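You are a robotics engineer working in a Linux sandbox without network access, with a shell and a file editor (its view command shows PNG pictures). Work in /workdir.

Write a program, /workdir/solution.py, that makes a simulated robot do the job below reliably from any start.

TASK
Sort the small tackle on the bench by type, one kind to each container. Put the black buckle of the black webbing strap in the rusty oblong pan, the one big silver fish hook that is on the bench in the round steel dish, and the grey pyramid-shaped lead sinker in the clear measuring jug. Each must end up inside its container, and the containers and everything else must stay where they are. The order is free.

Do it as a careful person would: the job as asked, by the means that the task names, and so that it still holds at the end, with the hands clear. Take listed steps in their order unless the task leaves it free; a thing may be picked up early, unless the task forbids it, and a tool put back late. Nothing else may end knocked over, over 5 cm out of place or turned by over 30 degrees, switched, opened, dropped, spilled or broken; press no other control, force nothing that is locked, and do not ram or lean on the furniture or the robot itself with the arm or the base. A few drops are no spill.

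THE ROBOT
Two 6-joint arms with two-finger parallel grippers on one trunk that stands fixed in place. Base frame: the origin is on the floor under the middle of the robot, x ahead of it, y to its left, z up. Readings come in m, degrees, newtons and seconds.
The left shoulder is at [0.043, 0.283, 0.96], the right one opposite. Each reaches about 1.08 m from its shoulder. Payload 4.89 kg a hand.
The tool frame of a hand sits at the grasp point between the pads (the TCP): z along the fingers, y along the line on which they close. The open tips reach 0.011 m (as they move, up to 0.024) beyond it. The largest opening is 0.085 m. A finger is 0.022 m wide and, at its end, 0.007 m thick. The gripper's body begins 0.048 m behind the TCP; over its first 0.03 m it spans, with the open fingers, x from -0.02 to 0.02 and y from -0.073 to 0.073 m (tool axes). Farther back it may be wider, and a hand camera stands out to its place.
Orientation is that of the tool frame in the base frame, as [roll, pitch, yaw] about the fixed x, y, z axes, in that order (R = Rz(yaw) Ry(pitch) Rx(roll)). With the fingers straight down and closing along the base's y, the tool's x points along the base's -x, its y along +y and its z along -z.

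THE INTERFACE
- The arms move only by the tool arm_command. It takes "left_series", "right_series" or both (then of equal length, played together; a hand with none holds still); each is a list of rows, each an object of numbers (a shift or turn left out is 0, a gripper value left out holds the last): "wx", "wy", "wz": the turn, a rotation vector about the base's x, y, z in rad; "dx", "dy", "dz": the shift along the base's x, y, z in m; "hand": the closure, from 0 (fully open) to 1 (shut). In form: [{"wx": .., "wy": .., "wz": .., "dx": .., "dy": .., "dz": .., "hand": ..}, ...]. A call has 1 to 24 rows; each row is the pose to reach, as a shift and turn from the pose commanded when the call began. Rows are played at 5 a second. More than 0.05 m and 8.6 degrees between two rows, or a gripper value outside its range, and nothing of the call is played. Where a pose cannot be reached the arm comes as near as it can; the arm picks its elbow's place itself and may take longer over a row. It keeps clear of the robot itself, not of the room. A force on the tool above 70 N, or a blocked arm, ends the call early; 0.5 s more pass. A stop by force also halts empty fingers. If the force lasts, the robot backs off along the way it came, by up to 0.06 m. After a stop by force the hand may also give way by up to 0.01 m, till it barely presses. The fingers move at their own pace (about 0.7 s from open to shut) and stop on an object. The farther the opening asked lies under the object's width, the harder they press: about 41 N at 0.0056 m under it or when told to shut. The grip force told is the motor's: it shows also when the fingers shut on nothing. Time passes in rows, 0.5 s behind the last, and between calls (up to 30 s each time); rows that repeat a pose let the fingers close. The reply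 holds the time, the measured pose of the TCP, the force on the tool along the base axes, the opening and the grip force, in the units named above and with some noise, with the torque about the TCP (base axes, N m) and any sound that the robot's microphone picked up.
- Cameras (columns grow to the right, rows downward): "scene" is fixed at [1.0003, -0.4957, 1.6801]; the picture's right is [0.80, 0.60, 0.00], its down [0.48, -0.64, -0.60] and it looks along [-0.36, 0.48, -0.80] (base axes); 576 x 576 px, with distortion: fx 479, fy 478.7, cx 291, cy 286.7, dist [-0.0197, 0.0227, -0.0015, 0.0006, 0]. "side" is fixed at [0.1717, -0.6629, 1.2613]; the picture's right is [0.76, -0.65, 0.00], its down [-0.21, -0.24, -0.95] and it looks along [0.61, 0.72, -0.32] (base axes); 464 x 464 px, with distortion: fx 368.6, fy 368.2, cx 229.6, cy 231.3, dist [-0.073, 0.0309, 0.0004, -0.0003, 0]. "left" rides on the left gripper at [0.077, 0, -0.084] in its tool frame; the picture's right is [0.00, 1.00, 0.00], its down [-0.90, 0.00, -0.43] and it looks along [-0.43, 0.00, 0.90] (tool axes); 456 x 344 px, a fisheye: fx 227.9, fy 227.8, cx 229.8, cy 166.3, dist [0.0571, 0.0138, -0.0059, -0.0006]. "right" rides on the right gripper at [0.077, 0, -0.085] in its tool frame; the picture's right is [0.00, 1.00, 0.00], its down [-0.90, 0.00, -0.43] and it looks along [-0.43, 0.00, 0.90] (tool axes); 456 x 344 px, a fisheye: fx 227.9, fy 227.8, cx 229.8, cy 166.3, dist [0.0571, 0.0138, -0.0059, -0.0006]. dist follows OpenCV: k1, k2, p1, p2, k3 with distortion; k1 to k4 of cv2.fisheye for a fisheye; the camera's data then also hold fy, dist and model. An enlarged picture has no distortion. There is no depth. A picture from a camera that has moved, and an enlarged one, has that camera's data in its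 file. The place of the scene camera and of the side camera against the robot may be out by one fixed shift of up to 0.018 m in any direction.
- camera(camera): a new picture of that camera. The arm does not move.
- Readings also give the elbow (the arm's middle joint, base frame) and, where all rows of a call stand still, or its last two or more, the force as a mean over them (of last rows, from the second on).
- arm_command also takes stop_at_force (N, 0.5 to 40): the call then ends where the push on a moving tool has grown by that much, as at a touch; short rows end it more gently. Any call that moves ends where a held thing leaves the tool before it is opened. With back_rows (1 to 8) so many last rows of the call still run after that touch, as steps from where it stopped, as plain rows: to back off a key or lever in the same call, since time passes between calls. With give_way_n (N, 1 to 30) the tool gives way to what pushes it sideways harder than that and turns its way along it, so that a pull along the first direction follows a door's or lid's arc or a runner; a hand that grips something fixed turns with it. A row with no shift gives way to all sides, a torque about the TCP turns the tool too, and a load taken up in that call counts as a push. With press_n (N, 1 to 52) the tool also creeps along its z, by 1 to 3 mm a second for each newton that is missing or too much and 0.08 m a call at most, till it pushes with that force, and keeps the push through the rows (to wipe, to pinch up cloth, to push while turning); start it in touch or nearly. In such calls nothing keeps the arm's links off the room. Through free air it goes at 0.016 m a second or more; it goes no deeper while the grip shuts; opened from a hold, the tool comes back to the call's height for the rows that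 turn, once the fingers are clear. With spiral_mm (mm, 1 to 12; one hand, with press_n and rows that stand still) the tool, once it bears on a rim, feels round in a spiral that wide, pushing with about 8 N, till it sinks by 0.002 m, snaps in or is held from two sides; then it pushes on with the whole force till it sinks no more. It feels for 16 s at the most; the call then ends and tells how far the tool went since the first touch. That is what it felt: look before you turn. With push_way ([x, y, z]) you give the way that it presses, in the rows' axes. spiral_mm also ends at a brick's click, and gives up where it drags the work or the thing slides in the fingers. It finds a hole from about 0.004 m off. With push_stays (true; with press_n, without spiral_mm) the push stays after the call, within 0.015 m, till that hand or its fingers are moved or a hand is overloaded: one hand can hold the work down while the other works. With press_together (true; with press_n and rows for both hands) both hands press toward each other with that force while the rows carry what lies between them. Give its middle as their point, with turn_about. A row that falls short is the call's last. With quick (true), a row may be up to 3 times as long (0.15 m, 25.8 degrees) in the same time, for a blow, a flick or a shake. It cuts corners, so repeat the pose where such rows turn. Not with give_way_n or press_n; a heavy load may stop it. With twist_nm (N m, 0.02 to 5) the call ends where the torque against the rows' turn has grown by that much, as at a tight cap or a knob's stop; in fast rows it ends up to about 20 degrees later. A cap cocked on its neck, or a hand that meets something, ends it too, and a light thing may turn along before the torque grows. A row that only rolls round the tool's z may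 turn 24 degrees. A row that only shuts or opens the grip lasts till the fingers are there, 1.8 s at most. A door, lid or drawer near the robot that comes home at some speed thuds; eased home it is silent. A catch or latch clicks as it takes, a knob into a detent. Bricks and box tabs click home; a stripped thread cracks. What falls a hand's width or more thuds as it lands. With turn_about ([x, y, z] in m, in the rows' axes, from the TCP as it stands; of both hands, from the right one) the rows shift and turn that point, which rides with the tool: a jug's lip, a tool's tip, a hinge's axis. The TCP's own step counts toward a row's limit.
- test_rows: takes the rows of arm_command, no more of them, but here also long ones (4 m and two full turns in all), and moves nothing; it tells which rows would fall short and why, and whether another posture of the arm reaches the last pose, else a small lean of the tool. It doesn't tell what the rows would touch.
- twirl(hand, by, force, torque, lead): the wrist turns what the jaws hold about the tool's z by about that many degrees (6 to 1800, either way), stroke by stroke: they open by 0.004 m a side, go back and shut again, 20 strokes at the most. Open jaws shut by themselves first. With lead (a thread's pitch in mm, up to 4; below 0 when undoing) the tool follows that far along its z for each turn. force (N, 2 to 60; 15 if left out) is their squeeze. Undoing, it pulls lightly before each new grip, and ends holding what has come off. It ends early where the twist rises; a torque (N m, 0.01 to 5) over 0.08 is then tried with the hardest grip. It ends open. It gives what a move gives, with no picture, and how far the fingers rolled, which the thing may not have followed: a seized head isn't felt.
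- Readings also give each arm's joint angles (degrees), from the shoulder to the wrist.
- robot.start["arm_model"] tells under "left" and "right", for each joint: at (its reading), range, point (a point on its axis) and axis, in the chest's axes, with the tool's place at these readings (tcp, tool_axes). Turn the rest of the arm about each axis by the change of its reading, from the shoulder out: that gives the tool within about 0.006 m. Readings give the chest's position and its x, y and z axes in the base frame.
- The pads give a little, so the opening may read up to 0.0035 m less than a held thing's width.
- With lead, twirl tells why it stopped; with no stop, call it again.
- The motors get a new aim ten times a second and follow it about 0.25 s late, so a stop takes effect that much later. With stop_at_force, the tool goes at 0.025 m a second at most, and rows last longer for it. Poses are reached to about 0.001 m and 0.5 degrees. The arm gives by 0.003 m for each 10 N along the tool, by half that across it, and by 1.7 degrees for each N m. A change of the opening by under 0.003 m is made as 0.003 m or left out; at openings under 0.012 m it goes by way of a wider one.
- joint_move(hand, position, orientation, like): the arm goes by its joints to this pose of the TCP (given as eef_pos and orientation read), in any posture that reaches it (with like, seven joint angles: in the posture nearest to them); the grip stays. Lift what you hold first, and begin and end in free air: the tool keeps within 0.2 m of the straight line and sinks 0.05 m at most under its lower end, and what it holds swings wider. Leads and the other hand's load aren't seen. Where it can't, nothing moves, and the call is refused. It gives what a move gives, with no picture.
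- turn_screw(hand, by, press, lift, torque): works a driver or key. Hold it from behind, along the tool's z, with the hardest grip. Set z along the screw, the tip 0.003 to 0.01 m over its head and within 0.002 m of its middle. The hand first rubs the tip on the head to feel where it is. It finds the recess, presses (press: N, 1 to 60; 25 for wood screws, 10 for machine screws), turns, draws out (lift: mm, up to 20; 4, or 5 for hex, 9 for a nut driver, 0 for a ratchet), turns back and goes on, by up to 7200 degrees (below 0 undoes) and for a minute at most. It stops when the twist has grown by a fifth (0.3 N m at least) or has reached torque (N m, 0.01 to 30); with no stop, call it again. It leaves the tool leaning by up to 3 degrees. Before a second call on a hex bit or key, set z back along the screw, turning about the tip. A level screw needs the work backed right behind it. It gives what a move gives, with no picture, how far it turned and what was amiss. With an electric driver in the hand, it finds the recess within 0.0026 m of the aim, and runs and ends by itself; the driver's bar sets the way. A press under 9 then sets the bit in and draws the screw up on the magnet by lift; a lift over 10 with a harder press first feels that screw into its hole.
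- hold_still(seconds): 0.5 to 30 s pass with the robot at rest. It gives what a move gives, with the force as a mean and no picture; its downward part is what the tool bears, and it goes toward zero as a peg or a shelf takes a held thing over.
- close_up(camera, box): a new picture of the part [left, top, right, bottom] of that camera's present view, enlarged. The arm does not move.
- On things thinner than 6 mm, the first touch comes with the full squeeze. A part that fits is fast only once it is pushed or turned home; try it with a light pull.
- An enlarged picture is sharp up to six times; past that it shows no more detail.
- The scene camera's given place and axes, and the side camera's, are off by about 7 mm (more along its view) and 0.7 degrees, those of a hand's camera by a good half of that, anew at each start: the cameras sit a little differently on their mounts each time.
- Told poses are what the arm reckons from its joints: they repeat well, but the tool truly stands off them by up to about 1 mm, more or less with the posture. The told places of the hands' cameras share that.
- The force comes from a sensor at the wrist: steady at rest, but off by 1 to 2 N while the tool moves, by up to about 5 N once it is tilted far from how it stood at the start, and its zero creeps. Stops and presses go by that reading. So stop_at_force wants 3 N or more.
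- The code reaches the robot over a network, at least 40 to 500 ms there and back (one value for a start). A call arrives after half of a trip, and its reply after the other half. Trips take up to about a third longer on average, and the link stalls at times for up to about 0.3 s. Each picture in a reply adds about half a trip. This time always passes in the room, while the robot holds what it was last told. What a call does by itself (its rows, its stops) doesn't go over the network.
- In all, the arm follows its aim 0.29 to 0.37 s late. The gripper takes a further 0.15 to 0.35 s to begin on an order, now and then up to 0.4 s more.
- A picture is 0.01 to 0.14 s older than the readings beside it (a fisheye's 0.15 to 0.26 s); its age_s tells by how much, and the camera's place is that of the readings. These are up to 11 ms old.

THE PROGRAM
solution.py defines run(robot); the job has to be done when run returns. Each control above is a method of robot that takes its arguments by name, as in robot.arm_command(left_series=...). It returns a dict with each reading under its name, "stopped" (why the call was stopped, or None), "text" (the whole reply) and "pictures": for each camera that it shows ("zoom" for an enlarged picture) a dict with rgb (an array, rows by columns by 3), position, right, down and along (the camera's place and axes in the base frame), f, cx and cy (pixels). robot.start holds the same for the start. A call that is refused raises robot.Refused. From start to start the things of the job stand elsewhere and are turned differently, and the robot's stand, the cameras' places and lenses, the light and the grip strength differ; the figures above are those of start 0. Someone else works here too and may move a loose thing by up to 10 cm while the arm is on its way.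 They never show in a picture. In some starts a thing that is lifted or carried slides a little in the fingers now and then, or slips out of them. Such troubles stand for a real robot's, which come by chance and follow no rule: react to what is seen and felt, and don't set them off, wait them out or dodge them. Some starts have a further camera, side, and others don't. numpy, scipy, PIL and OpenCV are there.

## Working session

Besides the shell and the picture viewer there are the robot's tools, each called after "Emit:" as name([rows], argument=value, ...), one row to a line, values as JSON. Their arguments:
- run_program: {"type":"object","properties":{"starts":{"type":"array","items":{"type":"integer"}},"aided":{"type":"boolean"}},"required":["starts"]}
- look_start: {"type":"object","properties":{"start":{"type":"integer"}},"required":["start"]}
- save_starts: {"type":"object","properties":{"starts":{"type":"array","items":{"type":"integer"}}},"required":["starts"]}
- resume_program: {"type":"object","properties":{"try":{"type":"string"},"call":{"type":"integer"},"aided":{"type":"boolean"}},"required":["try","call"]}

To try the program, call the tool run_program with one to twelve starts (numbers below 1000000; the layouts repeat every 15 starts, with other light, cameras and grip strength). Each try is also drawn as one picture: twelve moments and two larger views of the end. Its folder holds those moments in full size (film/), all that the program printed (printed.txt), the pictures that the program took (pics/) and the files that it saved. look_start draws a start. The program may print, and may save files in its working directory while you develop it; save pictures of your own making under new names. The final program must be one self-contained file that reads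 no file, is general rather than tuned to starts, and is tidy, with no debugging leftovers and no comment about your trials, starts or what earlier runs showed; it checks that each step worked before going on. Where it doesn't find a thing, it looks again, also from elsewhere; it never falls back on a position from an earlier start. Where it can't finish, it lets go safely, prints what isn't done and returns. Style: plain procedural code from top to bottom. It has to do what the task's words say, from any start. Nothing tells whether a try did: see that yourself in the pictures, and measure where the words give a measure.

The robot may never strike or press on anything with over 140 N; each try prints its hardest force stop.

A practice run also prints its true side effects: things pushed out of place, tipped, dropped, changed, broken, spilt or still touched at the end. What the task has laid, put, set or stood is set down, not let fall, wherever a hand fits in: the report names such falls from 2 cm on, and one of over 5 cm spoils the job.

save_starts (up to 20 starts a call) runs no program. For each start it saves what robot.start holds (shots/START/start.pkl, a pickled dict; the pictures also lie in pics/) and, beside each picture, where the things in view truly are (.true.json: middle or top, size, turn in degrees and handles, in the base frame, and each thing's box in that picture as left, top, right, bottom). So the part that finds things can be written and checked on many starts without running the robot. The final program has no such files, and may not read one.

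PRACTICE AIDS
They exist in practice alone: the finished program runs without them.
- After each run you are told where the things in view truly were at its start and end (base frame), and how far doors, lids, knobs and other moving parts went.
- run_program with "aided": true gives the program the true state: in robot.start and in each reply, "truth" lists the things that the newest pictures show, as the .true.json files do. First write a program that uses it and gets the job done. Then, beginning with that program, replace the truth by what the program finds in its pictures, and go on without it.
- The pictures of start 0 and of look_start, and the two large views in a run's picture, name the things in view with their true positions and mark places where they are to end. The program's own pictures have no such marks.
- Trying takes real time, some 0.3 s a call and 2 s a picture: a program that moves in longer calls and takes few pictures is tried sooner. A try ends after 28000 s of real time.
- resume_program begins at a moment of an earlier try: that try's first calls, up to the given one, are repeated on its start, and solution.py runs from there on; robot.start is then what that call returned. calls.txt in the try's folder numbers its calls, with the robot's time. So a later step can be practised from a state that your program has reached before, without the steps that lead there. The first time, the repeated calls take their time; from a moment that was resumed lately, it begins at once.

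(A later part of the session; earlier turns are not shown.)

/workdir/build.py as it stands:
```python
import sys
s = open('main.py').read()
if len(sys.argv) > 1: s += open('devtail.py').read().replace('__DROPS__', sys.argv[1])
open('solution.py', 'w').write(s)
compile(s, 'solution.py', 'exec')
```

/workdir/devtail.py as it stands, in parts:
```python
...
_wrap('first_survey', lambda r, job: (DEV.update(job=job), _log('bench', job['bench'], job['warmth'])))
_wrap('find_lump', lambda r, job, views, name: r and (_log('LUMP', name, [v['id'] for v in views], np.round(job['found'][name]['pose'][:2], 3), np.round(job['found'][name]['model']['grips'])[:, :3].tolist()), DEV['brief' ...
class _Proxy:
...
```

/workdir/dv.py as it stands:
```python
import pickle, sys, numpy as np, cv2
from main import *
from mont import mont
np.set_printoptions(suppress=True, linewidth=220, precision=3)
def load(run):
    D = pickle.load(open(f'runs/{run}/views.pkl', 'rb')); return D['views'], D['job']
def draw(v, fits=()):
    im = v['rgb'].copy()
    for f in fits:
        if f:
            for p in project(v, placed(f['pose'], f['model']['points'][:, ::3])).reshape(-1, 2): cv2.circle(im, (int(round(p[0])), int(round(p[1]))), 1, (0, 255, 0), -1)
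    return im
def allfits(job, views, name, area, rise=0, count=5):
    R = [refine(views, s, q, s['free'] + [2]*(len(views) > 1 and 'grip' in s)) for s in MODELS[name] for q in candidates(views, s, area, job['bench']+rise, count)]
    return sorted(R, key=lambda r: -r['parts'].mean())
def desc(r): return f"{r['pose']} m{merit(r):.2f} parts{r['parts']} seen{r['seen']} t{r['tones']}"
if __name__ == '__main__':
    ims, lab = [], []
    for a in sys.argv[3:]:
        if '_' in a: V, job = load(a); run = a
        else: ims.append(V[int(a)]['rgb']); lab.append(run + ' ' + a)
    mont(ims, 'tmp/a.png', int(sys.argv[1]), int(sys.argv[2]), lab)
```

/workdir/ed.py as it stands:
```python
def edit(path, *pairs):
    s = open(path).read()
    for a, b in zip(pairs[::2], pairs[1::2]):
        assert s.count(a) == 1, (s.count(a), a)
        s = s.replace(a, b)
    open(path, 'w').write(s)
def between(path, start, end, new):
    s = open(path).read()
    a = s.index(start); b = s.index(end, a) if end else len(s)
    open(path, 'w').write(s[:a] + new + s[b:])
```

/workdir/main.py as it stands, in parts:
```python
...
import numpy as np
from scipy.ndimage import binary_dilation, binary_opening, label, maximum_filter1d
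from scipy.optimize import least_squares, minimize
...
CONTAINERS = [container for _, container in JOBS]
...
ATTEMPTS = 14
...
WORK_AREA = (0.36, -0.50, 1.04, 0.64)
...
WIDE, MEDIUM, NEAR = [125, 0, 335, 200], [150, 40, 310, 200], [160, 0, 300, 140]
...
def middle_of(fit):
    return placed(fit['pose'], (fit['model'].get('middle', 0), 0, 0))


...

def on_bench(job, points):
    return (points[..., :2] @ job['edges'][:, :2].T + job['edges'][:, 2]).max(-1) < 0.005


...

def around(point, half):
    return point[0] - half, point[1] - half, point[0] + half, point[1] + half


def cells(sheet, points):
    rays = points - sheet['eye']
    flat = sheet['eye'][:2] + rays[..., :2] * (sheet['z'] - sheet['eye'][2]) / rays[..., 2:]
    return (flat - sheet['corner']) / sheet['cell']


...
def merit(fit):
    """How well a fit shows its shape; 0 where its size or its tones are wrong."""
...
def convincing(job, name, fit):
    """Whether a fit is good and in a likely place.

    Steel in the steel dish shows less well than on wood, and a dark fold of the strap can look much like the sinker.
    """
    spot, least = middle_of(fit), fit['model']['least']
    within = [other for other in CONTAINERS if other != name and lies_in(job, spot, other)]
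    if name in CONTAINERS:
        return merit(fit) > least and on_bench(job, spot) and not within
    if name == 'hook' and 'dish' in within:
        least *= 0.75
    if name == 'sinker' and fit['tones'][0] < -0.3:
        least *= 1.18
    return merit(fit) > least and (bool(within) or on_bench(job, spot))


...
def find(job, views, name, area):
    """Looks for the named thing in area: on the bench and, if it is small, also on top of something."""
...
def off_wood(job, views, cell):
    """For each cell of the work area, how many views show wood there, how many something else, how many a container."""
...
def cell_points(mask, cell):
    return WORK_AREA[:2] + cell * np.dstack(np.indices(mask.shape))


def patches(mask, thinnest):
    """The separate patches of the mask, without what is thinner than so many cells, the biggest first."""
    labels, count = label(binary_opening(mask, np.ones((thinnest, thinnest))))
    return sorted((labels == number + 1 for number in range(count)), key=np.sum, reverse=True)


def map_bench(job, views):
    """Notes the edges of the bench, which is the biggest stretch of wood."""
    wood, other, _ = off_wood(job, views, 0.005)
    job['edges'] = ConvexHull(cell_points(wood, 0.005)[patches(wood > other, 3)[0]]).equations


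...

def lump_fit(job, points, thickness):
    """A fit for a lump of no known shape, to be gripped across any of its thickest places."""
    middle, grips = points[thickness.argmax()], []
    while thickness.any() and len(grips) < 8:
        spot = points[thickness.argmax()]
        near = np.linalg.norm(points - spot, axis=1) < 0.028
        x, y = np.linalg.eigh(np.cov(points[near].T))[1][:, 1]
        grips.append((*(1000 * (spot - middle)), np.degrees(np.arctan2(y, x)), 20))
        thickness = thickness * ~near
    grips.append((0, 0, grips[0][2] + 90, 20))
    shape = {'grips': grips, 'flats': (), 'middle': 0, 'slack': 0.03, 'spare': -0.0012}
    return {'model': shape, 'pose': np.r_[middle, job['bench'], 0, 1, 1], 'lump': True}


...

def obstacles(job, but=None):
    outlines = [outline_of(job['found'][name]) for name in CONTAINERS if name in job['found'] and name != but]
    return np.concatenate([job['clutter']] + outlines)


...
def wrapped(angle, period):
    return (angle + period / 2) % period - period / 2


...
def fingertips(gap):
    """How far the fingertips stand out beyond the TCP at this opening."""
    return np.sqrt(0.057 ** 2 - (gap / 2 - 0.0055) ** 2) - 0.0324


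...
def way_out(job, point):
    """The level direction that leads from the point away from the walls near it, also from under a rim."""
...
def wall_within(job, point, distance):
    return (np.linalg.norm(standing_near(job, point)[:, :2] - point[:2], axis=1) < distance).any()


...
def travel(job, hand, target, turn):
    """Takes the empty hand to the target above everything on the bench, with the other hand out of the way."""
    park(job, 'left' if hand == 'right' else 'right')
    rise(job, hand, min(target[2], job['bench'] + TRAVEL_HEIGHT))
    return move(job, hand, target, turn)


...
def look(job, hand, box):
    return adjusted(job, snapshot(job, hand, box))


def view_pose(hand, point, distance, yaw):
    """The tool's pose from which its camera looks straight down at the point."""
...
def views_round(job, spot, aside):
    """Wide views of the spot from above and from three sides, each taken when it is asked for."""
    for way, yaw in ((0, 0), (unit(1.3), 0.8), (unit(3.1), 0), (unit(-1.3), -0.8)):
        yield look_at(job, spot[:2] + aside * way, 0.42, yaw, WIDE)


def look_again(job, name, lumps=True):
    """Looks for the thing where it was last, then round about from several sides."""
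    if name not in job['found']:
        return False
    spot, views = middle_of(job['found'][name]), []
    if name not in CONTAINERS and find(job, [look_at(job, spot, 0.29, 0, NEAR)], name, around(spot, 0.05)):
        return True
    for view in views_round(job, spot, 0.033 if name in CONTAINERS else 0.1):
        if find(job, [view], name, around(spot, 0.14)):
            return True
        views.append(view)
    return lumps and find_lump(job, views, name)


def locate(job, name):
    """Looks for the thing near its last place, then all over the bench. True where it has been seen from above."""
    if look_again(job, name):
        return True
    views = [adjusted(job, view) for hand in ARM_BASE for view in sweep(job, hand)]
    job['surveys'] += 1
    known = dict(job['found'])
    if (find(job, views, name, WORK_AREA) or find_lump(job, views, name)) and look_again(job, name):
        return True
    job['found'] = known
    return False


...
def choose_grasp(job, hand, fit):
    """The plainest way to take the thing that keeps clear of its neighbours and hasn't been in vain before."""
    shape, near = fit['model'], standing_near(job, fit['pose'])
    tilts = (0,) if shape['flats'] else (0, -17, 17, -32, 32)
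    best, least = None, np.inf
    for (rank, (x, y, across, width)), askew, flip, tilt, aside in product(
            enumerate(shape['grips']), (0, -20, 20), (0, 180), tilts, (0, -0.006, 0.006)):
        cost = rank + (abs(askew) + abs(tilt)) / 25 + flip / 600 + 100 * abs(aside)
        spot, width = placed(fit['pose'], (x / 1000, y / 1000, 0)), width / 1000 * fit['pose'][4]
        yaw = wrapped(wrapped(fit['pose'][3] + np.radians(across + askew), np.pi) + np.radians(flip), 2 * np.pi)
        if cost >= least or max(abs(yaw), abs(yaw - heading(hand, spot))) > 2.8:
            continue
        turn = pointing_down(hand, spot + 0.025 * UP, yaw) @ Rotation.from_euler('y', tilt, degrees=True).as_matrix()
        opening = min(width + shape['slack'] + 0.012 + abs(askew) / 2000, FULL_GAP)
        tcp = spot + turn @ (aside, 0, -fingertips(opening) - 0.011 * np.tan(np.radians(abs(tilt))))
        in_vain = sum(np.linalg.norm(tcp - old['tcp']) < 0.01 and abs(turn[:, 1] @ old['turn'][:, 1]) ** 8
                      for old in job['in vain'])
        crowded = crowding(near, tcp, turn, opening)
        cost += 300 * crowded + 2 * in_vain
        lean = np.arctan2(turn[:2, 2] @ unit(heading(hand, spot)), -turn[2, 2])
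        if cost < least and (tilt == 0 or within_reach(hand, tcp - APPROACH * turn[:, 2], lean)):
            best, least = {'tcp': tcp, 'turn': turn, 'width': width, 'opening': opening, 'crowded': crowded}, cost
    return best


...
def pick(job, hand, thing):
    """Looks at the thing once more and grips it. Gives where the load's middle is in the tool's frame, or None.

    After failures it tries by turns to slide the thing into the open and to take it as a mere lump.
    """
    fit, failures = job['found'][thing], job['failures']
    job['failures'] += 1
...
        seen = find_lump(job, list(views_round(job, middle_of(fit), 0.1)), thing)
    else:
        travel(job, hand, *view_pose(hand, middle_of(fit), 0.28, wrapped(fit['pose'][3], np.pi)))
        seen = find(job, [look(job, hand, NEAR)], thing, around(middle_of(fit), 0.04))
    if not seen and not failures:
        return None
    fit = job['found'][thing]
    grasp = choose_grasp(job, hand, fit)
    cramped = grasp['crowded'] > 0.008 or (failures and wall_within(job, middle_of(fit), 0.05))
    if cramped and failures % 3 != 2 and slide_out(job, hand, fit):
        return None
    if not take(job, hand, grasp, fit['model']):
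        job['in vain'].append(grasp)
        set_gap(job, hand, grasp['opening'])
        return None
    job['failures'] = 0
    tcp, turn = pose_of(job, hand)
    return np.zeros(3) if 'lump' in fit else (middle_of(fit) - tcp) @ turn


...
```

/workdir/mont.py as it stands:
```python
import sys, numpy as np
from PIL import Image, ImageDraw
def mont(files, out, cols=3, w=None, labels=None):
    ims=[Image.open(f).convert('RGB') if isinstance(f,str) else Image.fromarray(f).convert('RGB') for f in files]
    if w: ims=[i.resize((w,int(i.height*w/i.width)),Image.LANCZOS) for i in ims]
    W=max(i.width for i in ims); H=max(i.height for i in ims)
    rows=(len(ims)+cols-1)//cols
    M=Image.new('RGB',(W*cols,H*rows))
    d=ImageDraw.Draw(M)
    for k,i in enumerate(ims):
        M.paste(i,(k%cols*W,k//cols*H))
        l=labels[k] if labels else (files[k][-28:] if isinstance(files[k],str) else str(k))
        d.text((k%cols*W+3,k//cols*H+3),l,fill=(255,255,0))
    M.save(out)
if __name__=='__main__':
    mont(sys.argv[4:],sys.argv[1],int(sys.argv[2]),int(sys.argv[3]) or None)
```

View /workdir/tmp/a.png

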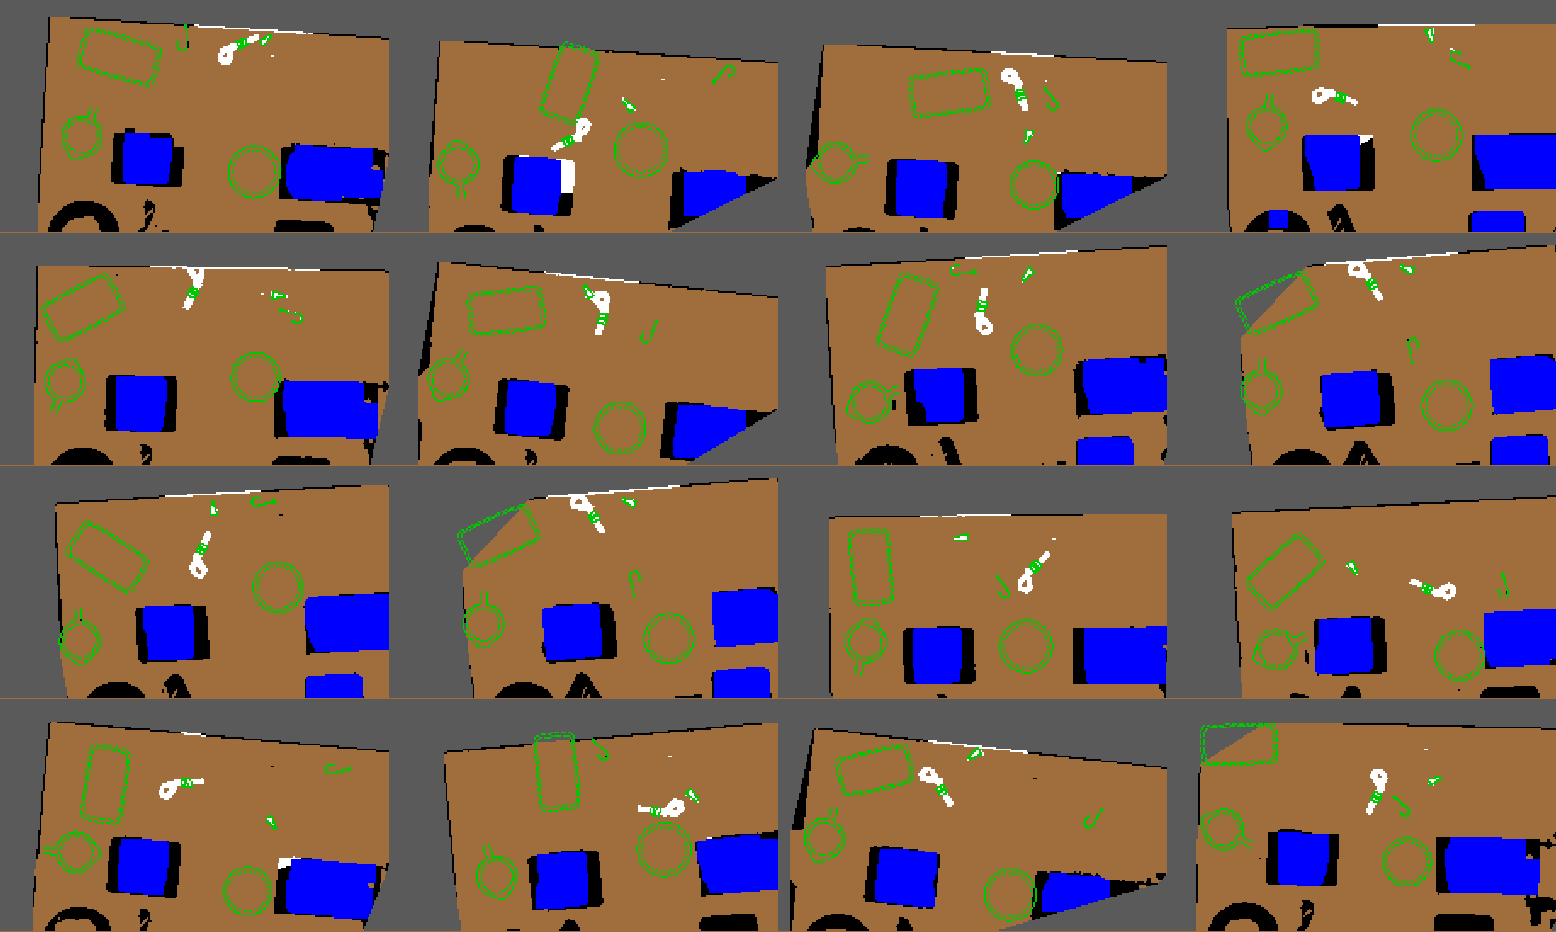

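```bash
cd /workdir && cat > e8.py <<'E'
from ed import *
edit('main.py',
"""    if name in CONTAINERS:
        return merit(fit) > least and on_bench(job, spot) and not within
    if name == 'hook'""", """    likely = not within if name in CONTAINERS else bool(within) or on_bench(job, spot)
    if name == 'hook'""",
"    return merit(fit) > least and (bool(within) or on_bench(job, spot))\n", "    return merit(fit) > least and likely and in_area(spot, WORK_AREA)\n",
'''    """Notes the edges of the bench, which is the biggest stretch of wood."""
    wood, other, _ = off_wood(job, views, 0.005)
    job['edges'] = ConvexHull(cell_points(wood, 0.005)[patches(wood > other, 3)[0]]).equations
''', '''    """Notes the front and side edges of the bench, which is the biggest stretch of wood."""
    wood, other, _ = off_wood(job, views, 0.005)
    edges = ConvexHull(cell_points(wood, 0.005)[patches(wood > other, 3)[0]]).equations
    job['edges'] = edges[edges[:, 0] < 0.3]
''',
"""def around(point, half):
    return point[0] - half, point[1] - half, point[0] + half, point[1] + half


""", "",
"def on_bench(job, points):", """def around(point, half):
    return point[0] - half, point[1] - half, point[0] + half, point[1] + half


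def in_area(point, area):
    return area[0] < point[0] < area[2] and area[1] < point[1] < area[3]


def on_bench(job, points):""",
"LUMPS = {'sinker': (0.00015, 0.0011), 'buckle': (0.0006, 0.006)}",
"LUMPS = {'sinker': {'areas': (0.00015, 0.0011), 'slack': 0.016, 'spread': 0.04},\n         'buckle': {'areas': (0.0006, 0.006), 'slack': 0.03, 'spread': 0.16}}",
"return lumps and find_lump(job, views, name)", "return lumps and find_lump(job, views, name, WORK_AREA)",
"or find_lump(job, views, name))", "or find_lump(job, views, name, WORK_AREA))",
)
between('main.py', 'def lump_fit(', 'def obstacles(', '''def lump_fit(job, name, points, thickness):
    """A fit for a lump of no known shape, to be gripped across any of its thickest places."""
    middle, grips = points[thickness.argmax()], []
    while thickness.any() and len(grips) < 8:
        spot = points[thickness.argmax()]
        near = np.linalg.norm(points - spot, axis=1) < 0.028
        x, y = np.linalg.eigh(np.cov(points[near].T))[1][:, 1]
        grips.append((*(1000 * (spot - middle)), np.degrees(np.arctan2(y, x)), 20))
        thickness = thickness * ~near
    grips.append((0, 0, grips[0][2] + 90, 20))
    shape = dict(LUMPS[name], grips=grips, flats=(), spare=-0.0012)
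    return {'model': shape, 'pose': np.r_[middle, job['bench'], 0, 1, 1], 'lump': True}


def find_lump(job, views, name, area):
    """Looks for the sinker or the strap as a grey lump where there was bare wood, for when it has fallen askew."""
    if name not in LUMPS:
        return False
    least, most = LUMPS[name]['areas']
    wood, other, hidden = off_wood(job, views, 0.002)
    grid = cell_points(wood, 0.002)
    distance, nearest = cKDTree(job['others'][:, :2]).query(grid, distance_upper_bound=0.007)
    tall = np.r_[job['others'][:, 2] > job['bench'], False][nearest]
    doubtful = tall | np.pad((wood + other + hidden)[3:-3, 3:-3] == 0, 3, constant_values=True)
    for lump in patches(((other > wood) | doubtful) & (np.isinf(distance) | tall), 5):
        border = binary_dilation(lump, iterations=6) & ~binary_dilation(lump, iterations=3)
        if (least < lump.sum() * 0.002 ** 2 < most and wood[border].sum() > 3.5 * other[border].sum()
                and not doubtful[lump].any() and in_area(grid[lump].mean(0), area)):
            job['found'][name] = lump_fit(job, name, grid[lump], distance_transform_edt(lump)[lump])
            return True
    return False


''')
between('main.py', "    fit, failures = job['found'][thing], job['failures']", "    if not seen and not failures", '''    fit, failures = job['found'][thing], job['failures']
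    job['failures'] += 1
    spot = middle_of(fit)
    if 'lump' in fit or (failures % 3 == 2 and thing in LUMPS):
        seen = find_lump(job, list(views_round(job, spot, 0.1)), thing, around(spot, LUMPS[thing]['spread']))
    else:
        aside = 0.035 * wall_within(job, spot, 0.03) * way_out(job, spot)
        travel(job, hand, *view_pose(hand, spot + aside, 0.28, wrapped(fit['pose'][3], np.pi)))
        seen = find(job, [look(job, hand, NEAR)], thing, around(spot, 0.04))
''')
edit('main.py',
"from scipy.ndimage import binary_dilation, binary_opening, label, maximum_filter1d", "from scipy.ndimage import binary_dilation, binary_opening, distance_transform_edt, label, maximum_filter1d",
"""        tcp = spot + turn @ (aside, 0, -fingertips(opening) - 0.011 * np.tan(np.radians(abs(tilt))))
        in_vain = sum(np.linalg.norm(tcp - old['tcp']) < 0.01 and""",
"""        corner = 0.011 * np.sin(np.radians(tilt))
        tcp = spot + turn @ (aside + corner, 0, -fingertips(opening) - abs(corner) / 2)
        in_vain = sum(np.linalg.norm(tcp - old['tcp']) < 0.018 and""")
E
python e8.py && python build.py '{}' && cat t_w.py
```

```text
from dv import *
import glob
for p in sorted(glob.glob('tmp/LU?.pkl')):
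    for d in pickle.load(open(p,'rb')):
        job = d['job']
        r = find_lump(job, d['views'], d['name'])
        print(d['run'], d['name'], d['views'][0]['id'], d['p'], d['t'], r and job['found'][d['name']]['pose'][:2])
```

```bash
cd /workdir && sed -i "s/find_lump(job, d\['views'\], d\['name'\])/find_lump(job, [dict(v, gain=1) for v in d['views']], d['name'], WORK_AREA)/" t_w.py && python t_w.py | cut -c1-110; df -h . | tail -1
```

```text
013_start35 buckle 70 [ 0.546 -0.174] [[0.537, -0.176, 0.816]] [ 0.532 -0.176]
013_start35 buckle 126 [ 0.566 -0.25 ] [[0.563, -0.256, 0.81]] [ 0.564 -0.25 ]
013_start35 buckle 132 [ 0.602 -0.28 ] [[0.564, -0.255, 0.808]] [ 0.602 -0.28 ]
014_start31 buckle 54 [ 0.588 -0.002] [[0.568, -0.04, 0.808]] [ 0.588 -0.002]
014_start31 buckle 79 [0.65  0.038] [[0.367, -0.424, 1.059]] [0.65  0.038]
014_start31 buckle 93 [ 0.714 -0.078] [[0.73, -0.065, 0.803]] [ 0.714 -0.078]
014_start31 buckle 103 [0.568 0.23 ] [[0.571, 0.236, 0.804]] [0.568 0.23 ]
014_start34 buckle 49 [ 0.664 -0.204] [[0.665, -0.207, 0.8]] [ 0.664 -0.204]
014_start34 buckle 59 [0.672 0.162] [[0.676, 0.16, 0.802]] [0.672 0.162]
014_start35 buckle 48 [ 0.542 -0.154] [[0.579, -0.14, 0.813]] [ 0.542 -0.154]
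014_start35 buckle 58 [ 0.566 -0.088] [[0.619, -0.066, 0.813]] [ 0.566 -0.088]
015_start25 sinker 28 [ 0.766 -0.254] [[0.771, -0.241, 0.801]] [ 0.766 -0.254]
015_start25 buckle 61 [0.438 0.022] [[0.522, -0.095, 0.797]] [ 0.52  -0.102]
015_start25 buckle 65 [ 0.518 -0.098] [[0.522, -0.095, 0.797]] [ 0.518 -0.098]
015_start25 buckle 71 [0.614 0.06 ] [[0.604, 0.18, 0.796]] [0.614 0.06 ]
015_start25 buckle 75 [0.438 0.022] [[0.604, 0.18, 0.796]] [0.618 0.07 ]
015_start26 sinker 19 [ 0.948 -0.21 ] [[0.958, -0.219, 0.795]] [ 0.948 -0.21 ]
015_start26 buckle 97 [0.584 0.002] [[0.589, 0.005, 0.794]] [0.584 0.002]
015_start26 buckle 127 [0.702 0.016] [[0.705, 0.019, 0.796]] [0.702 0.016]
015_start26 buckle 137 [ 0.778 -0.396] [[0.593, -0.196, 0.8]] False
015_start26 buckle 141 [ 0.822 -0.414] [[0.593, -0.196, 0.8]] False
015_start26 sinker 213 [ 0.97  -0.198] [[0.98, -0.206, 0.795]] [ 0.97  -0.198]
015_start26 buckle 247 [ 0.82  -0.418] [[0.593, -0.196, 0.8]] False
015_start27 sinker 19 [ 0.8   -0.178] [[0.802, -0.181, 0.83]] [ 0.8   -0.178]
015_start30 buckle 73 [ 0.634 -0.08 ] [[0.637, -0.086, 0.802]] [ 0.634 -0.08 ]
/dev/vda        252G  3.5G   78G   5% /
```

Emit:
run_program(starts=[36,37,38,39,40,41,42,43,44,45])

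```text
start 36: the program ran to its end; ended at 342 s after 138 calls; force stops 0; side effects: none; picture: runs/017_start36/film.png
truly, at the start (base frame, m): strap buckle middle [0.483, 0.208, 0.808], turned -67.0 degrees; rusty loaf pan middle [0.523, -0.153, 0.832], turned 74.0 degrees; big fishing hook middle [0.468, 0.034, 0.805], turned -175.0 degrees; steel parts dish middle [0.862, 0.244, 0.825], turned -8.0 degrees; small lead pyramid sinker middle [0.47, 0.281, 0.812], turned -139.0 degrees; measuring jug middle [0.745, -0.256, 0.875], turned 156.0 degrees; black webbing strap middle [0.504, 0.183, 0.806], its own corners [[0.47, 0.261, 0.803], [0.454, 0.254, 0.803], [0.482, 0.19, 0.804], [0.479, 0.173, 0.804]], 88% lying open
truly, at the end (base frame, m): strap buckle middle [0.513, -0.19, 0.811], turned -17.0 degrees; rusty loaf pan middle [0.523, -0.153, 0.832], turned 74.0 degrees; big fishing hook middle [0.861, 0.246, 0.82], turned -149.0 degrees; steel parts dish middle [0.862, 0.244, 0.825], turned -8.0 degrees; small lead pyramid sinker middle [0.741, -0.286, 0.814], turned -15.0 degrees; measuring jug middle [0.746, -0.257, 0.875], turned 155.0 degrees
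truly, parts that move: drive head switch turns from 0 (shut) to 48 (open) degrees: -0 at the start, -0 to -0 on the way, -0 at the end; speed dial turns from 0 (shut) to 240 (open) degrees: 0 at the start, 0 to 0 on the way, 0 at the end; counter zero key slides from 0 (shut) to 2 (open) mm: -0 at the start, -0 to -0 on the way, -0 at the end; take-up switch turns from 0 (shut) to 48 (open) degrees: -0 at the start, -0 to -0 on the way, -0 at the end; tool drawer slides from 0 (shut) to 320 (open) mm: 0 at the start, 0 to 0 on the way, 0 at the end; power switch turns from 0 (shut) to 48 (open) degrees: -0 at the start, -0 to -0 on the way, -0 at the end; kitchen scale tare button slides from 0 (shut) to 2 (open) mm: -0 at the start, -0 to -0 on the way, -0 at the end; degreaser bottle trigger turns from 0 (shut) to 20 (open) degrees: -0 at the start, -0 to -0 on the way, -0 at the end
The sinker lies in the jug.
The hook lies in the dish.
The buckle lies in the pan.
 cpu 62

start 37: the program ran to its end; ended at 364 s after 150 calls; force stops 0; side effects: none; picture: runs/017_start37/film.png
truly, at the start (base frame, m): strap buckle middle [0.772, 0.022, 0.812], turned 118.0 degrees; rusty loaf pan middle [0.597, 0.031, 0.836], turned -20.0 degrees; big fishing hook middle [0.58, 0.482, 0.809], turned -43.0 degrees; steel parts dish middle [0.798, 0.238, 0.827], turned 3.0 degrees; small lead pyramid sinker middle [0.663, 0.198, 0.817], turned -47.0 degrees; measuring jug middle [0.856, -0.299, 0.879], turned 5.0 degrees
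truly, at the end (base frame, m): strap buckle middle [0.56, 0.047, 0.816], turned 95.0 degrees; rusty loaf pan middle [0.598, 0.03, 0.836], turned -20.0 degrees; big fishing hook middle [0.798, 0.235, 0.822], turned -44.0 degrees; steel parts dish middle [0.798, 0.237, 0.827], turned 3.0 degrees; small lead pyramid sinker middle [0.836, -0.304, 0.836], turned -19.0 degrees; measuring jug middle [0.859, -0.294, 0.879], turned 3.0 degrees
truly, parts that move: drive head switch turns from 0 (shut) to 48 (open) degrees: -0 at the start, -0 to -0 on the way, -0 at the end; speed dial turns from 0 (shut) to 240 (open) degrees: 0 at the start, 0 to 0 on the way, 0 at the end; tool drawer slides from 0 (shut) to 320 (open) mm: 0 at the start, 0 to 0 on the way, 0 at the end; counter zero key slides from 0 (shut) to 2 (open) mm: -0 at the start, -0 to -0 on the way, -0 at the end; take-up switch turns from 0 (shut) to 48 (open) degrees: -0 at the start, -0 to -0 on the way, -0 at the end; power switch turns from 0 (shut) to 48 (open) degrees: -0 at the start, -0 to -0 on the way, -0 at the end; kitchen scale tare button slides from 0 (shut) to 2 (open) mm: -0 at the start, -0 to -0 on the way, -0 at the end; degreaser bottle trigger turns from 0 (shut) to 20 (open) degrees: -0 at the start, -0 to -0 on the way, -0 at the end
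The sinker left the hand in the jug, but is not made out there.
The hook lies in the dish.
The buckle lies in the pan.
no-s*10 cpu 71

start 38: the program ran to its end; ended at 349 s after 155 calls; force stops 0; side effects: none; picture: runs/017_start38/film.png
truly, at the start (base frame, m): strap buckle middle [0.633, 0.209, 0.803], turned -166.0 degrees; rusty loaf pan middle [0.63, 0.001, 0.828], turned -83.0 degrees; big fishing hook middle [0.649, 0.292, 0.801], turned -142.0 degrees; steel parts dish middle [0.899, 0.25, 0.82], turned -93.0 degrees; small lead pyramid sinker middle [0.761, 0.23, 0.808], turned 69.0 degrees; measuring jug middle [0.835, -0.32, 0.871], turned 96.0 degrees; black webbing strap middle [0.605, 0.193, 0.802], its own corners [[0.688, 0.214, 0.799], [0.683, 0.232, 0.799], [0.615, 0.213, 0.8], [0.598, 0.219, 0.8]], 88% lying open
truly, at the end (base frame, m): strap buckle middle [0.635, -0.04, 0.807], turned -170.0 degrees; rusty loaf pan middle [0.63, 0.001, 0.828], turned -83.0 degrees; big fishing hook middle [0.899, 0.25, 0.815], turned -119.0 degrees; steel parts dish middle [0.899, 0.25, 0.82], turned -93.0 degrees; small lead pyramid sinker middle [0.857, -0.342, 0.812], turned 90.0 degrees; measuring jug middle [0.835, -0.32, 0.871], turned 96.0 degrees
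truly, parts that move: drive head switch turns from 0 (shut) to 48 (open) degrees: -0 at the start, -0 to -0 on the way, -0 at the end; speed dial turns from 0 (shut) to 240 (open) degrees: 0 at the start, 0 to 0 on the way, 0 at the end; tool drawer slides from 0 (shut) to 320 (open) mm: 0 at the start, 0 to 0 on the way, 0 at the end; take-up switch turns from 0 (shut) to 48 (open) degrees: -0 at the start, -0 to -0 on the way, -0 at the end; counter zero key slides from 0 (shut) to 2 (open) mm: -0 at the start, -0 to -0 on the way, -0 at the end; power switch turns from 0 (shut) to 48 (open) degrees: -0 at the start, -0 to -0 on the way, -0 at the end; degreaser bottle trigger turns from 0 (shut) to 20 (open) degrees: -0 at the start, -0 to -0 on the way, -0 at the end; tackle drawer slides from 0 (shut) to 320 (open) mm: 0 at the start, 0 to 0 on the way, 0 at the end
The sinker lies in the jug.
The hook lies in the dish.
The buckle lies in the pan.
 cpu 65

start 39: the program ran to its end; ended at 301 s after 137 calls; force stops 0; side effects: none; picture: runs/017_start39/film.png
truly, at the start (base frame, m): strap buckle middle [0.643, 0.007, 0.812], turned -111.0 degrees; rusty loaf pan middle [0.511, -0.173, 0.835], turned 96.0 degrees; big fishing hook middle [0.531, 0.362, 0.81], turned 64.0 degrees; steel parts dish middle [0.755, 0.289, 0.828], turned 156.0 degrees; small lead pyramid sinker middle [0.465, 0.272, 0.817], turned 104.0 degrees; measuring jug middle [0.713, -0.209, 0.88], turned 175.0 degrees; black webbing strap middle [0.64, -0.026, 0.811], its own corners [[0.671, 0.054, 0.808], [0.654, 0.06, 0.808], [0.63, -0.005, 0.809], [0.615, -0.016, 0.809]], 87% lying open
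truly, at the end (base frame, m): strap buckle middle [0.517, -0.212, 0.816], turned -175.0 degrees; rusty loaf pan middle [0.511, -0.173, 0.835], turned 96.0 degrees; big fishing hook middle [0.757, 0.289, 0.823], turned 66.0 degrees; steel parts dish middle [0.755, 0.289, 0.828], turned 156.0 degrees; small lead pyramid sinker middle [0.727, -0.218, 0.819], turned -143.0 degrees; measuring jug middle [0.711, -0.207, 0.88], turned 175.0 degrees
truly, parts that move: drive head switch turns from 0 (shut) to 48 (open) degrees: -0 at the start, -0 to -0 on the way, -0 at the end; speed dial turns from 0 (shut) to 240 (open) degrees: 0 at the start, 0 to 0 on the way, 0 at the end; counter zero key slides from 0 (shut) to 2 (open) mm: -0 at the start, -0 to -0 on the way, -0 at the end; take-up switch turns from 0 (shut) to 48 (open) degrees: -0 at the start, -0 to -0 on the way, -0 at the end; tool drawer slides from 0 (shut) to 320 (open) mm: 0 at the start, 0 to 0 on the way, 0 at the end; power switch turns from 0 (shut) to 48 (open) degrees: -0 at the start, -0 to -0 on the way, -0 at the end; degreaser bottle trigger turns from 0 (shut) to 20 (open) degrees: -0 at the start, -0 to -0 on the way, -0 at the end; kitchen scale tare button slides from 0 (shut) to 2 (open) mm: -0 at the start, -0 to -0 on the way, -0 at the end
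The sinker lies in the jug.
The hook lies in the dish.
The buckle lies in the pan.
 cpu 63

start 40: the program ran to its end; ended at 307 s after 138 calls; force stops 0; side effects: none; picture: runs/017_start40/film.png
truly, at the start (base frame, m): strap buckle middle [0.532, 0.065, 0.799], turned 155.0 degrees; rusty loaf pan middle [0.578, -0.258, 0.823], turned -62.0 degrees; big fishing hook middle [0.6, 0.351, 0.796], turned -103.0 degrees; steel parts dish middle [0.781, 0.248, 0.815], turned 164.0 degrees; small lead pyramid sinker middle [0.541, 0.321, 0.803], turned 172.0 degrees; measuring jug middle [0.808, -0.317, 0.866], turned -20.0 degrees; black webbing strap middle [0.499, 0.07, 0.797], its own corners [[0.577, 0.034, 0.795], [0.585, 0.05, 0.795], [0.521, 0.075, 0.796], [0.513, 0.091, 0.796]], 87% lying open; drive head switch middle [0.819, 0.352, 0.884], turned to -0.0 degrees (shut 0.0, open 48.0)
truly, at the end (base frame, m): strap buckle middle [0.597, -0.3, 0.805], turned 166.0 degrees; rusty loaf pan middle [0.578, -0.258, 0.823], turned -62.0 degrees; big fishing hook middle [0.78, 0.248, 0.81], turned -100.0 degrees; steel parts dish middle [0.781, 0.248, 0.815], turned 164.0 degrees; small lead pyramid sinker middle [0.79, -0.33, 0.803], turned -83.0 degrees; measuring jug middle [0.808, -0.32, 0.866], turned -19.0 degrees
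truly, parts that move: drive head switch turns from 0 (shut) to 48 (open) degrees: -0 at the start, -0 to -0 on the way, -0 at the end; speed dial turns from 0 (shut) to 240 (open) degrees: 0 at the start, 0 to 0 on the way, 0 at the end; counter zero key slides from 0 (shut) to 2 (open) mm: -0 at the start, -0 to -0 on the way, -0 at the end; take-up switch turns from 0 (shut) to 48 (open) degrees: -0 at the start, -0 to -0 on the way, -0 at the end; tool drawer slides from 0 (shut) to 320 (open) mm: 0 at the start, 0 to 0 on the way, 0 at the end; power switch turns from 0 (shut) to 48 (open) degrees: -0 at the start, -0 to -0 on the way, -0 at the end; kitchen scale tare button slides from 0 (shut) to 2 (open) mm: -0 at the start, -0 to -0 on the way, -0 at the end; degreaser bottle trigger turns from 0 (shut) to 20 (open) degrees: -0 at the start, -0 to -0 on the way, -0 at the end
The sinker lies in the jug.
The hook lies in the dish.
The buckle lies in the pan.
 cpu 64

start 41: the program ran to its end; ended at 222 s after 104 calls; force stops 0; side effects: none; picture: runs/017_start41/film.png
truly, at the start (base frame, m): strap buckle middle [0.609, 0.125, 0.795], turned 166.0 degrees; rusty loaf pan middle [0.589, -0.157, 0.819], turned -84.0 degrees; big fishing hook middle [0.645, 0.262, 0.792], turned 162.0 degrees; steel parts dish middle [0.934, 0.179, 0.81], turned -6.0 degrees; small lead pyramid sinker middle [0.525, 0.08, 0.8], turned -62.0 degrees; measuring jug middle [0.774, -0.321, 0.863], turned 151.0 degrees; black webbing strap middle [0.578, 0.124, 0.793], its own corners [[0.659, 0.104, 0.791], [0.663, 0.122, 0.791], [0.599, 0.132, 0.798], [0.588, 0.147, 0.796]], 87% lying open
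truly, at the end (base frame, m): strap buckle middle [0.791, -0.213, 0.793], turned -37.0 degrees; rusty loaf pan middle [0.589, -0.157, 0.819], turned -84.0 degrees; big fishing hook middle [0.935, 0.18, 0.805], turned 161.0 degrees; steel parts dish middle [0.934, 0.179, 0.81], turned -6.0 degrees; small lead pyramid sinker middle [0.773, -0.341, 0.801], turned -46.0 degrees; measuring jug middle [0.784, -0.316, 0.863], turned 151.0 degrees; blue tub lid middle [0.854, -0.085, 0.847], turned -96.0 degrees; degreaser bottle trigger middle [1.01, -0.089, 1.015], turned to -0.0 degrees (shut 0.0, open 20.0); white rinse tub middle [0.854, -0.085, 0.82], turned -96.0 degrees; nail brush middle [0.89, 0.067, 0.807], turned -11.0 degrees; black webbing strap middle [0.779, -0.218, 0.797], its own corners [[0.743, -0.188, 0.791], [0.754, -0.174, 0.791], [0.793, -0.267, 0.791], [0.805, -0.253, 0.791]], 73% lying open; white plastic chip middle [0.627, -0.231, 0.795], turned -73.0 degrees; degreaser bottle middle [1.043, -0.105, 0.925], turned -26.0 degrees
truly, parts that move: drive head switch turns from 0 (shut) to 48 (open) degrees: -0 at the start, -0 to -0 on the way, -0 at the end; speed dial turns from 0 (shut) to 240 (open) degrees: 0 at the start, 0 to 0 on the way, 0 at the end; counter zero key slides from 0 (shut) to 2 (open) mm: -0 at the start, -0 to -0 on the way, -0 at the end; take-up switch turns from 0 (shut) to 48 (open) degrees: -0 at the start, -0 to -0 on the way, -0 at the end; tool drawer slides from 0 (shut) to 320 (open) mm: 0 at the start, 0 to 0 on the way, 0 at the end; power switch turns from 0 (shut) to 48 (open) degrees: -0 at the start, -0 to -0 on the way, -0 at the end; degreaser bottle trigger turns from 0 (shut) to 20 (open) degrees: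 -0 at the start, -0 to -0 on the way, -0 at the end; tackle drawer slides from 0 (shut) to 320 (open) mm: 0 at the start, 0 to 0 on the way, 0 at the end
Traceback (most recent call last):
  File "solution.py", line 1115, in run
    try: _run(_Proxy(robot))
         ~~~~^^^^^^^^^^^^^^^
  File "solution.py", line 1034, in run
    outcome[thing] = put_away(job, thing, container)
                     ~~~~~~~~^^^^^^^^^^^^^^^^^^^^^^^
  File "solution.py", line 1055, in g
    r = f(*a, **k)
  File "solution.py", line 1010, in put_away
    seen = locate(job, thing)
  File "solution.py", line 734, in locate
    if look_again(job, name):
       ~~~~~~~~~~^^^^^^^^^^^
  File "solution.py", line 729, in look_again
    return lumps and find_lump(job, views, name, WORK_AREA)
                     ~~~~~~~~~^^^^^^^^^^^^^^^^^^^^^^^^^^^^^
  File "solution.py", line 1056, in g
    if after: after(r, *a, **k)
              ~~~~~^^^^^^^^^^^^
TypeError: <lambda>() takes 4 positional arguments but 5 were given

no-b*5 cpu 67

start 42: the program ran to its end; ended at 321 s after 137 calls; force stops 0; side effects: none; picture: runs/017_start42/film.png
truly, at the start (base frame, m): strap buckle middle [0.571, 0.096, 0.81], turned -9.0 degrees; rusty loaf pan middle [0.598, -0.123, 0.834], turned 161.0 degrees; big fishing hook middle [0.464, 0.041, 0.807], turned 99.0 degrees; steel parts dish middle [0.702, 0.259, 0.827], turned -162.0 degrees; small lead pyramid sinker middle [0.483, 0.227, 0.815], turned 50.0 degrees; measuring jug middle [0.85, -0.219, 0.877], turned 114.0 degrees
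truly, at the end (base frame, m): strap buckle middle [0.635, -0.134, 0.814], turned 42.0 degrees; rusty loaf pan middle [0.598, -0.123, 0.834], turned 161.0 degrees; big fishing hook middle [0.705, 0.26, 0.822], turned 100.0 degrees; steel parts dish middle [0.702, 0.259, 0.827], turned -162.0 degrees; small lead pyramid sinker middle [0.862, -0.218, 0.819], turned 29.0 degrees; measuring jug middle [0.849, -0.222, 0.877], turned 115.0 degrees
truly, parts that move: drive head switch turns from 0 (shut) to 48 (open) degrees: -0 at the start, -0 to -0 on the way, -0 at the end; speed dial turns from 0 (shut) to 240 (open) degrees: 0 at the start, 0 to 0 on the way, 0 at the end; take-up switch turns from 0 (shut) to 48 (open) degrees: -0 at the start, -0 to -0 on the way, -0 at the end; tool drawer slides from 0 (shut) to 320 (open) mm: 0 at the start, 0 to 0 on the way, 0 at the end; power switch turns from 0 (shut) to 48 (open) degrees: -0 at the start, -0 to -0 on the way, -0 at the end; degreaser bottle trigger turns from 0 (shut) to 20 (open) degrees: -0 at the start, -0 to -0 on the way, -0 at the end; counter zero key slides from 0 (shut) to 2 (open) mm: -0 at the start, -0 to -0 on the way, -0 at the end; kitchen scale tare button slides from 0 (shut) to 2 (open) mm: -0 at the start, -0 to -0 on the way, -0 at the end
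The sinker lies in the jug.
The hook lies in the dish.
The buckle lies in the pan.
 cpu 63

start 43: the program ran to its end; ended at 341 s after 154 calls; force stops 0; side effects: none; picture: runs/017_start43/film.png
truly, at the start (base frame, m): strap buckle middle [0.6, 0.089, 0.808], turned -25.0 degrees; rusty loaf pan middle [0.623, -0.188, 0.831], turned 57.0 degrees; big fishing hook middle [0.457, 0.27, 0.805], turned 104.0 degrees; steel parts dish middle [0.714, 0.314, 0.825], turned 26.0 degrees; small lead pyramid sinker middle [0.477, 0.122, 0.812], turned -86.0 degrees; measuring jug middle [0.857, -0.271, 0.875], turned -178.0 degrees
truly, at the end (base frame, m): strap buckle middle [0.604, -0.221, 0.814], turned -30.0 degrees; rusty loaf pan middle [0.623, -0.188, 0.831], turned 57.0 degrees; big fishing hook middle [0.715, 0.314, 0.82], turned 106.0 degrees; steel parts dish middle [0.714, 0.314, 0.825], turned 26.0 degrees; small lead pyramid sinker middle [0.891, -0.3, 0.829], turned 146.0 degrees; measuring jug middle [0.859, -0.272, 0.875], turned -177.0 degrees
truly, parts that move: drive head switch turns from 0 (shut) to 48 (open) degrees: -0 at the start, -0 to -0 on the way, -0 at the end; speed dial turns from 0 (shut) to 240 (open) degrees: 0 at the start, 0 to 0 on the way, 0 at the end; counter zero key slides from 0 (shut) to 2 (open) mm: -0 at the start, -0 to -0 on the way, -0 at the end; take-up switch turns from 0 (shut) to 48 (open) degrees: -0 at the start, -0 to -0 on the way, -0 at the end; tool drawer slides from 0 (shut) to 320 (open) mm: 0 at the start, 0 to 0 on the way, 0 at the end; power switch turns from 0 (shut) to 48 (open) degrees: -0 at the start, -0 to -0 on the way, -0 at the end; degreaser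 bottle trigger turns from 0 (shut) to 20 (open) degrees: -0 at the start, -0 to -0 on the way, -0 at the end; kitchen scale tare button slides from 0 (shut) to 2 (open) mm: -0 at the start, -0 to -0 on the way, -0 at the end
The sinker left the hand in the jug, but is not made out there.
The hook lies in the dish.
The buckle lies in the pan.
no-s*10 cpu 70

start 44: the program ran to its end; ended at 294 s after 138 calls; force stops 0; side effects: none; picture: runs/017_start44/film.png
truly, at the start (base frame, m): strap buckle middle [0.507, 0.098, 0.8], turned -150.0 degrees; rusty loaf pan middle [0.562, -0.182, 0.822], turned 114.0 degrees; big fishing hook middle [0.703, 0.223, 0.797], turned 14.0 degrees; steel parts dish middle [0.864, 0.32, 0.816], turned 4.0 degrees; small lead pyramid sinker middle [0.461, 0.199, 0.804], turned -22.0 degrees; measuring jug middle [0.806, -0.226, 0.867], turned 179.0 degrees
truly, at the end (base frame, m): strap buckle middle [0.58, -0.218, 0.803], turned -155.0 degrees; rusty loaf pan middle [0.562, -0.182, 0.822], turned 114.0 degrees; big fishing hook middle [0.865, 0.318, 0.811], turned 16.0 degrees; steel parts dish middle [0.864, 0.32, 0.816], turned 4.0 degrees; small lead pyramid sinker middle [0.828, -0.212, 0.806], turned -55.0 degrees; measuring jug middle [0.808, -0.226, 0.867], turned 179.0 degrees
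truly, parts that move: drive head switch turns from 0 (shut) to 48 (open) degrees: -0 at the start, -0 to -0 on the way, -0 at the end; counter zero key slides from 0 (shut) to 2 (open) mm: -0 at the start, -0 to -0 on the way, -0 at the end; speed dial turns from 0 (shut) to 240 (open) degrees: 0 at the start, 0 to 0 on the way, 0 at the end; take-up switch turns from 0 (shut) to 48 (open) degrees: -0 at the start, -0 to -0 on the way, -0 at the end; tool drawer slides from 0 (shut) to 320 (open) mm: 0 at the start, 0 to 0 on the way, 0 at the end; degreaser bottle trigger turns from 0 (shut) to 20 (open) degrees: -0 at the start, -0 to -0 on the way, -0 at the end; power switch turns from 0 (shut) to 48 (open) degrees: -0 at the start, -0 to -0 on the way, -0 at the end; kitchen scale tare button slides from 0 (shut) to 2 (open) mm: -0 at the start, -0 to -0 on the way, -0 at the end
The sinker lies in the jug.
The hook lies in the dish.
The buckle lies in the pan.
 cpu 62

start 45: the program ran to its end; ended at 286 s after 136 calls; force stops 0; side effects: none; picture: runs/017_start45/film.png
truly, at the start (base frame, m): strap buckle middle [0.652, 0.255, 0.801], turned -46.0 degrees; rusty loaf pan middle [0.655, -0.231, 0.826], turned -175.0 degrees; big fishing hook middle [0.713, 0.153, 0.798], turned -143.0 degrees; steel parts dish middle [0.888, 0.227, 0.819], turned 180.0 degrees; small lead pyramid sinker middle [0.569, 0.031, 0.806], turned 6.0 degrees; measuring jug middle [0.889, -0.248, 0.869], turned -11.0 degrees
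truly, at the end (base frame, m): strap buckle middle [0.616, -0.236, 0.806], turned -65.0 degrees; rusty loaf pan middle [0.655, -0.231, 0.826], turned -175.0 degrees; big fishing hook middle [0.887, 0.229, 0.813], turned -144.0 degrees; steel parts dish middle [0.888, 0.227, 0.819], turned 180.0 degrees; small lead pyramid sinker middle [0.896, -0.251, 0.805], turned 177.0 degrees; measuring jug middle [0.887, -0.249, 0.869], turned -12.0 degrees
truly, parts that move: drive head switch turns from 0 (shut) to 48 (open) degrees: -0 at the start, -0 to -0 on the way, -0 at the end; speed dial turns from 0 (shut) to 240 (open) degrees: 0 at the start, 0 to 0 on the way, 0 at the end; counter zero key slides from 0 (shut) to 2 (open) mm: -0 at the start, -0 to -0 on the way, -0 at the end; tool drawer slides from 0 (shut) to 320 (open) mm: 0 at the start, 0 to 0 on the way, 0 at the end; take-up switch turns from 0 (shut) to 48 (open) degrees: -0 at the start, -0 to -0 on the way, -0 at the end; power switch turns from 0 (shut) to 48 (open) degrees: -0 at the start, -0 to -0 on the way, -0 at the end; kitchen scale tare button slides from 0 (shut) to 2 (open) mm: -0 at the start, -0 to -0 on the way, -0 at the end; degreaser bottle trigger turns from 0 (shut) to 20 (open) degrees: -0 at the start, -0 to -0 on the way, -0 at the end
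The sinker lies in the jug.
The hook lies in the dish.
The buckle lies in the pan.
 cpu 63
```

```bash
cd /workdir && sed -i "s/_wrap('find_lump', lambda r, job, views, name:/_wrap('find_lump', lambda r, job, views, name, area:/" devtail.py && python build.py '{}' && sed -n '/FIND buckle \[[12][0-9]\]/,$p' runs/017_start41/log.txt | sed -E 's/ +/ /g' | grep -v 'picture' | cut -c1-260 | head -30; python dv.py 4 380 017_start41 25 26 27 28 29 30 31; grep -c SLIP runs/017_*/printed.txt; grep -l 'left the tool' runs/017_*/log.txt
```

```text
FIND buckle [26] [0.56 0.08 0.66 0.18] False
 move left t=205.9 p=[0.6786 0.1249 0.2204] o=[-180.0, 0.2, -179.9] F=[-1.2, -0.1, -0.9] gap=0.042 gf=0.1 stop=None off=0.9 
 move left t=207.6 p=[0.6778 0.1255 0.3349] o=[179.7, -0.2, -179.9] F=[-0.8, -0.3, -0.7] gap=0.042 gf=0.0 stop=None off=0.4 
FIND buckle [27] [ 0.47 -0.01 0.75 0.27] False
 move left t=212.5 p=[0.6837 0.272 0.3349] o=[180.0, 0.2, -134.3] F=[-0.7, -0.7, -0.7] gap=0.042 gf=0.0 stop=None off=0.2 
FIND buckle [28] [ 0.47 -0.01 0.75 0.27] False
 move left t=217.4 p=[0.5781 0.1286 0.3349] o=[180.0, 0.1, 179.9] F=[-0.9, 0.4, -0.8] gap=0.042 gf=0.0 stop=None off=0.9 
FIND buckle [29] [ 0.47 -0.01 0.75 0.27] False
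 move left t=222.2 p=[ 0.6837 -0.0208 0.3347] o=[-180.0, -0.3, 134.4] F=[-0.9, 0.7, -0.6] gap=0.042 gf=0.0 stop=None off=0.6 
FIND buckle [30] [ 0.47 -0.01 0.75 0.27] False
Traceback (most recent call last):
 File "solution.py", line 1115, in run
 try: _run(_Proxy(robot))
 ~~~~^^^^^^^^^^^^^^^
 File "solution.py", line 1034, in run
 outcome[thing] = put_away(job, thing, container)
 ~~~~~~~~^^^^^^^^^^^^^^^^^^^^^^^
 File "solution.py", line 1055, in g
 r = f(*a, **k)
 File "solution.py", line 1010, in put_away
 seen = locate(job, thing)
 File "solution.py", line 734, in locate
 if look_again(job, name):
 ~~~~~~~~~~^^^^^^^^^^^
 File "solution.py", line 729, in look_again
 return lumps and find_lump(job, views, name, WORK_AREA)
 ~~~~~~~~~^^^^^^^^^^^^^^^^^^^^^^^^^^^^^
 File "solution.py", line 1056, in g
 if after: after(r, *a, **k)
 ~~~~~^^^^^^^^^^^^
runs/017_start36/printed.txt:0
runs/017_start37/printed.txt:0
runs/017_start38/printed.txt:0
runs/017_start39/printed.txt:0
runs/017_start40/printed.txt:0
runs/017_start41/printed.txt:0
runs/017_start42/printed.txt:0
runs/017_start43/printed.txt:0
runs/017_start44/printed.txt:0
runs/017_start45/printed.txt:0Traceback (most recent call last):
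  File "/workdir/dv.py", line 21, in <module>
    else: ims.append(V[int(a)]['rgb']); lab.append(run + ' ' + a)
                     ~^^^^^^^^
IndexError: list index out of range
```

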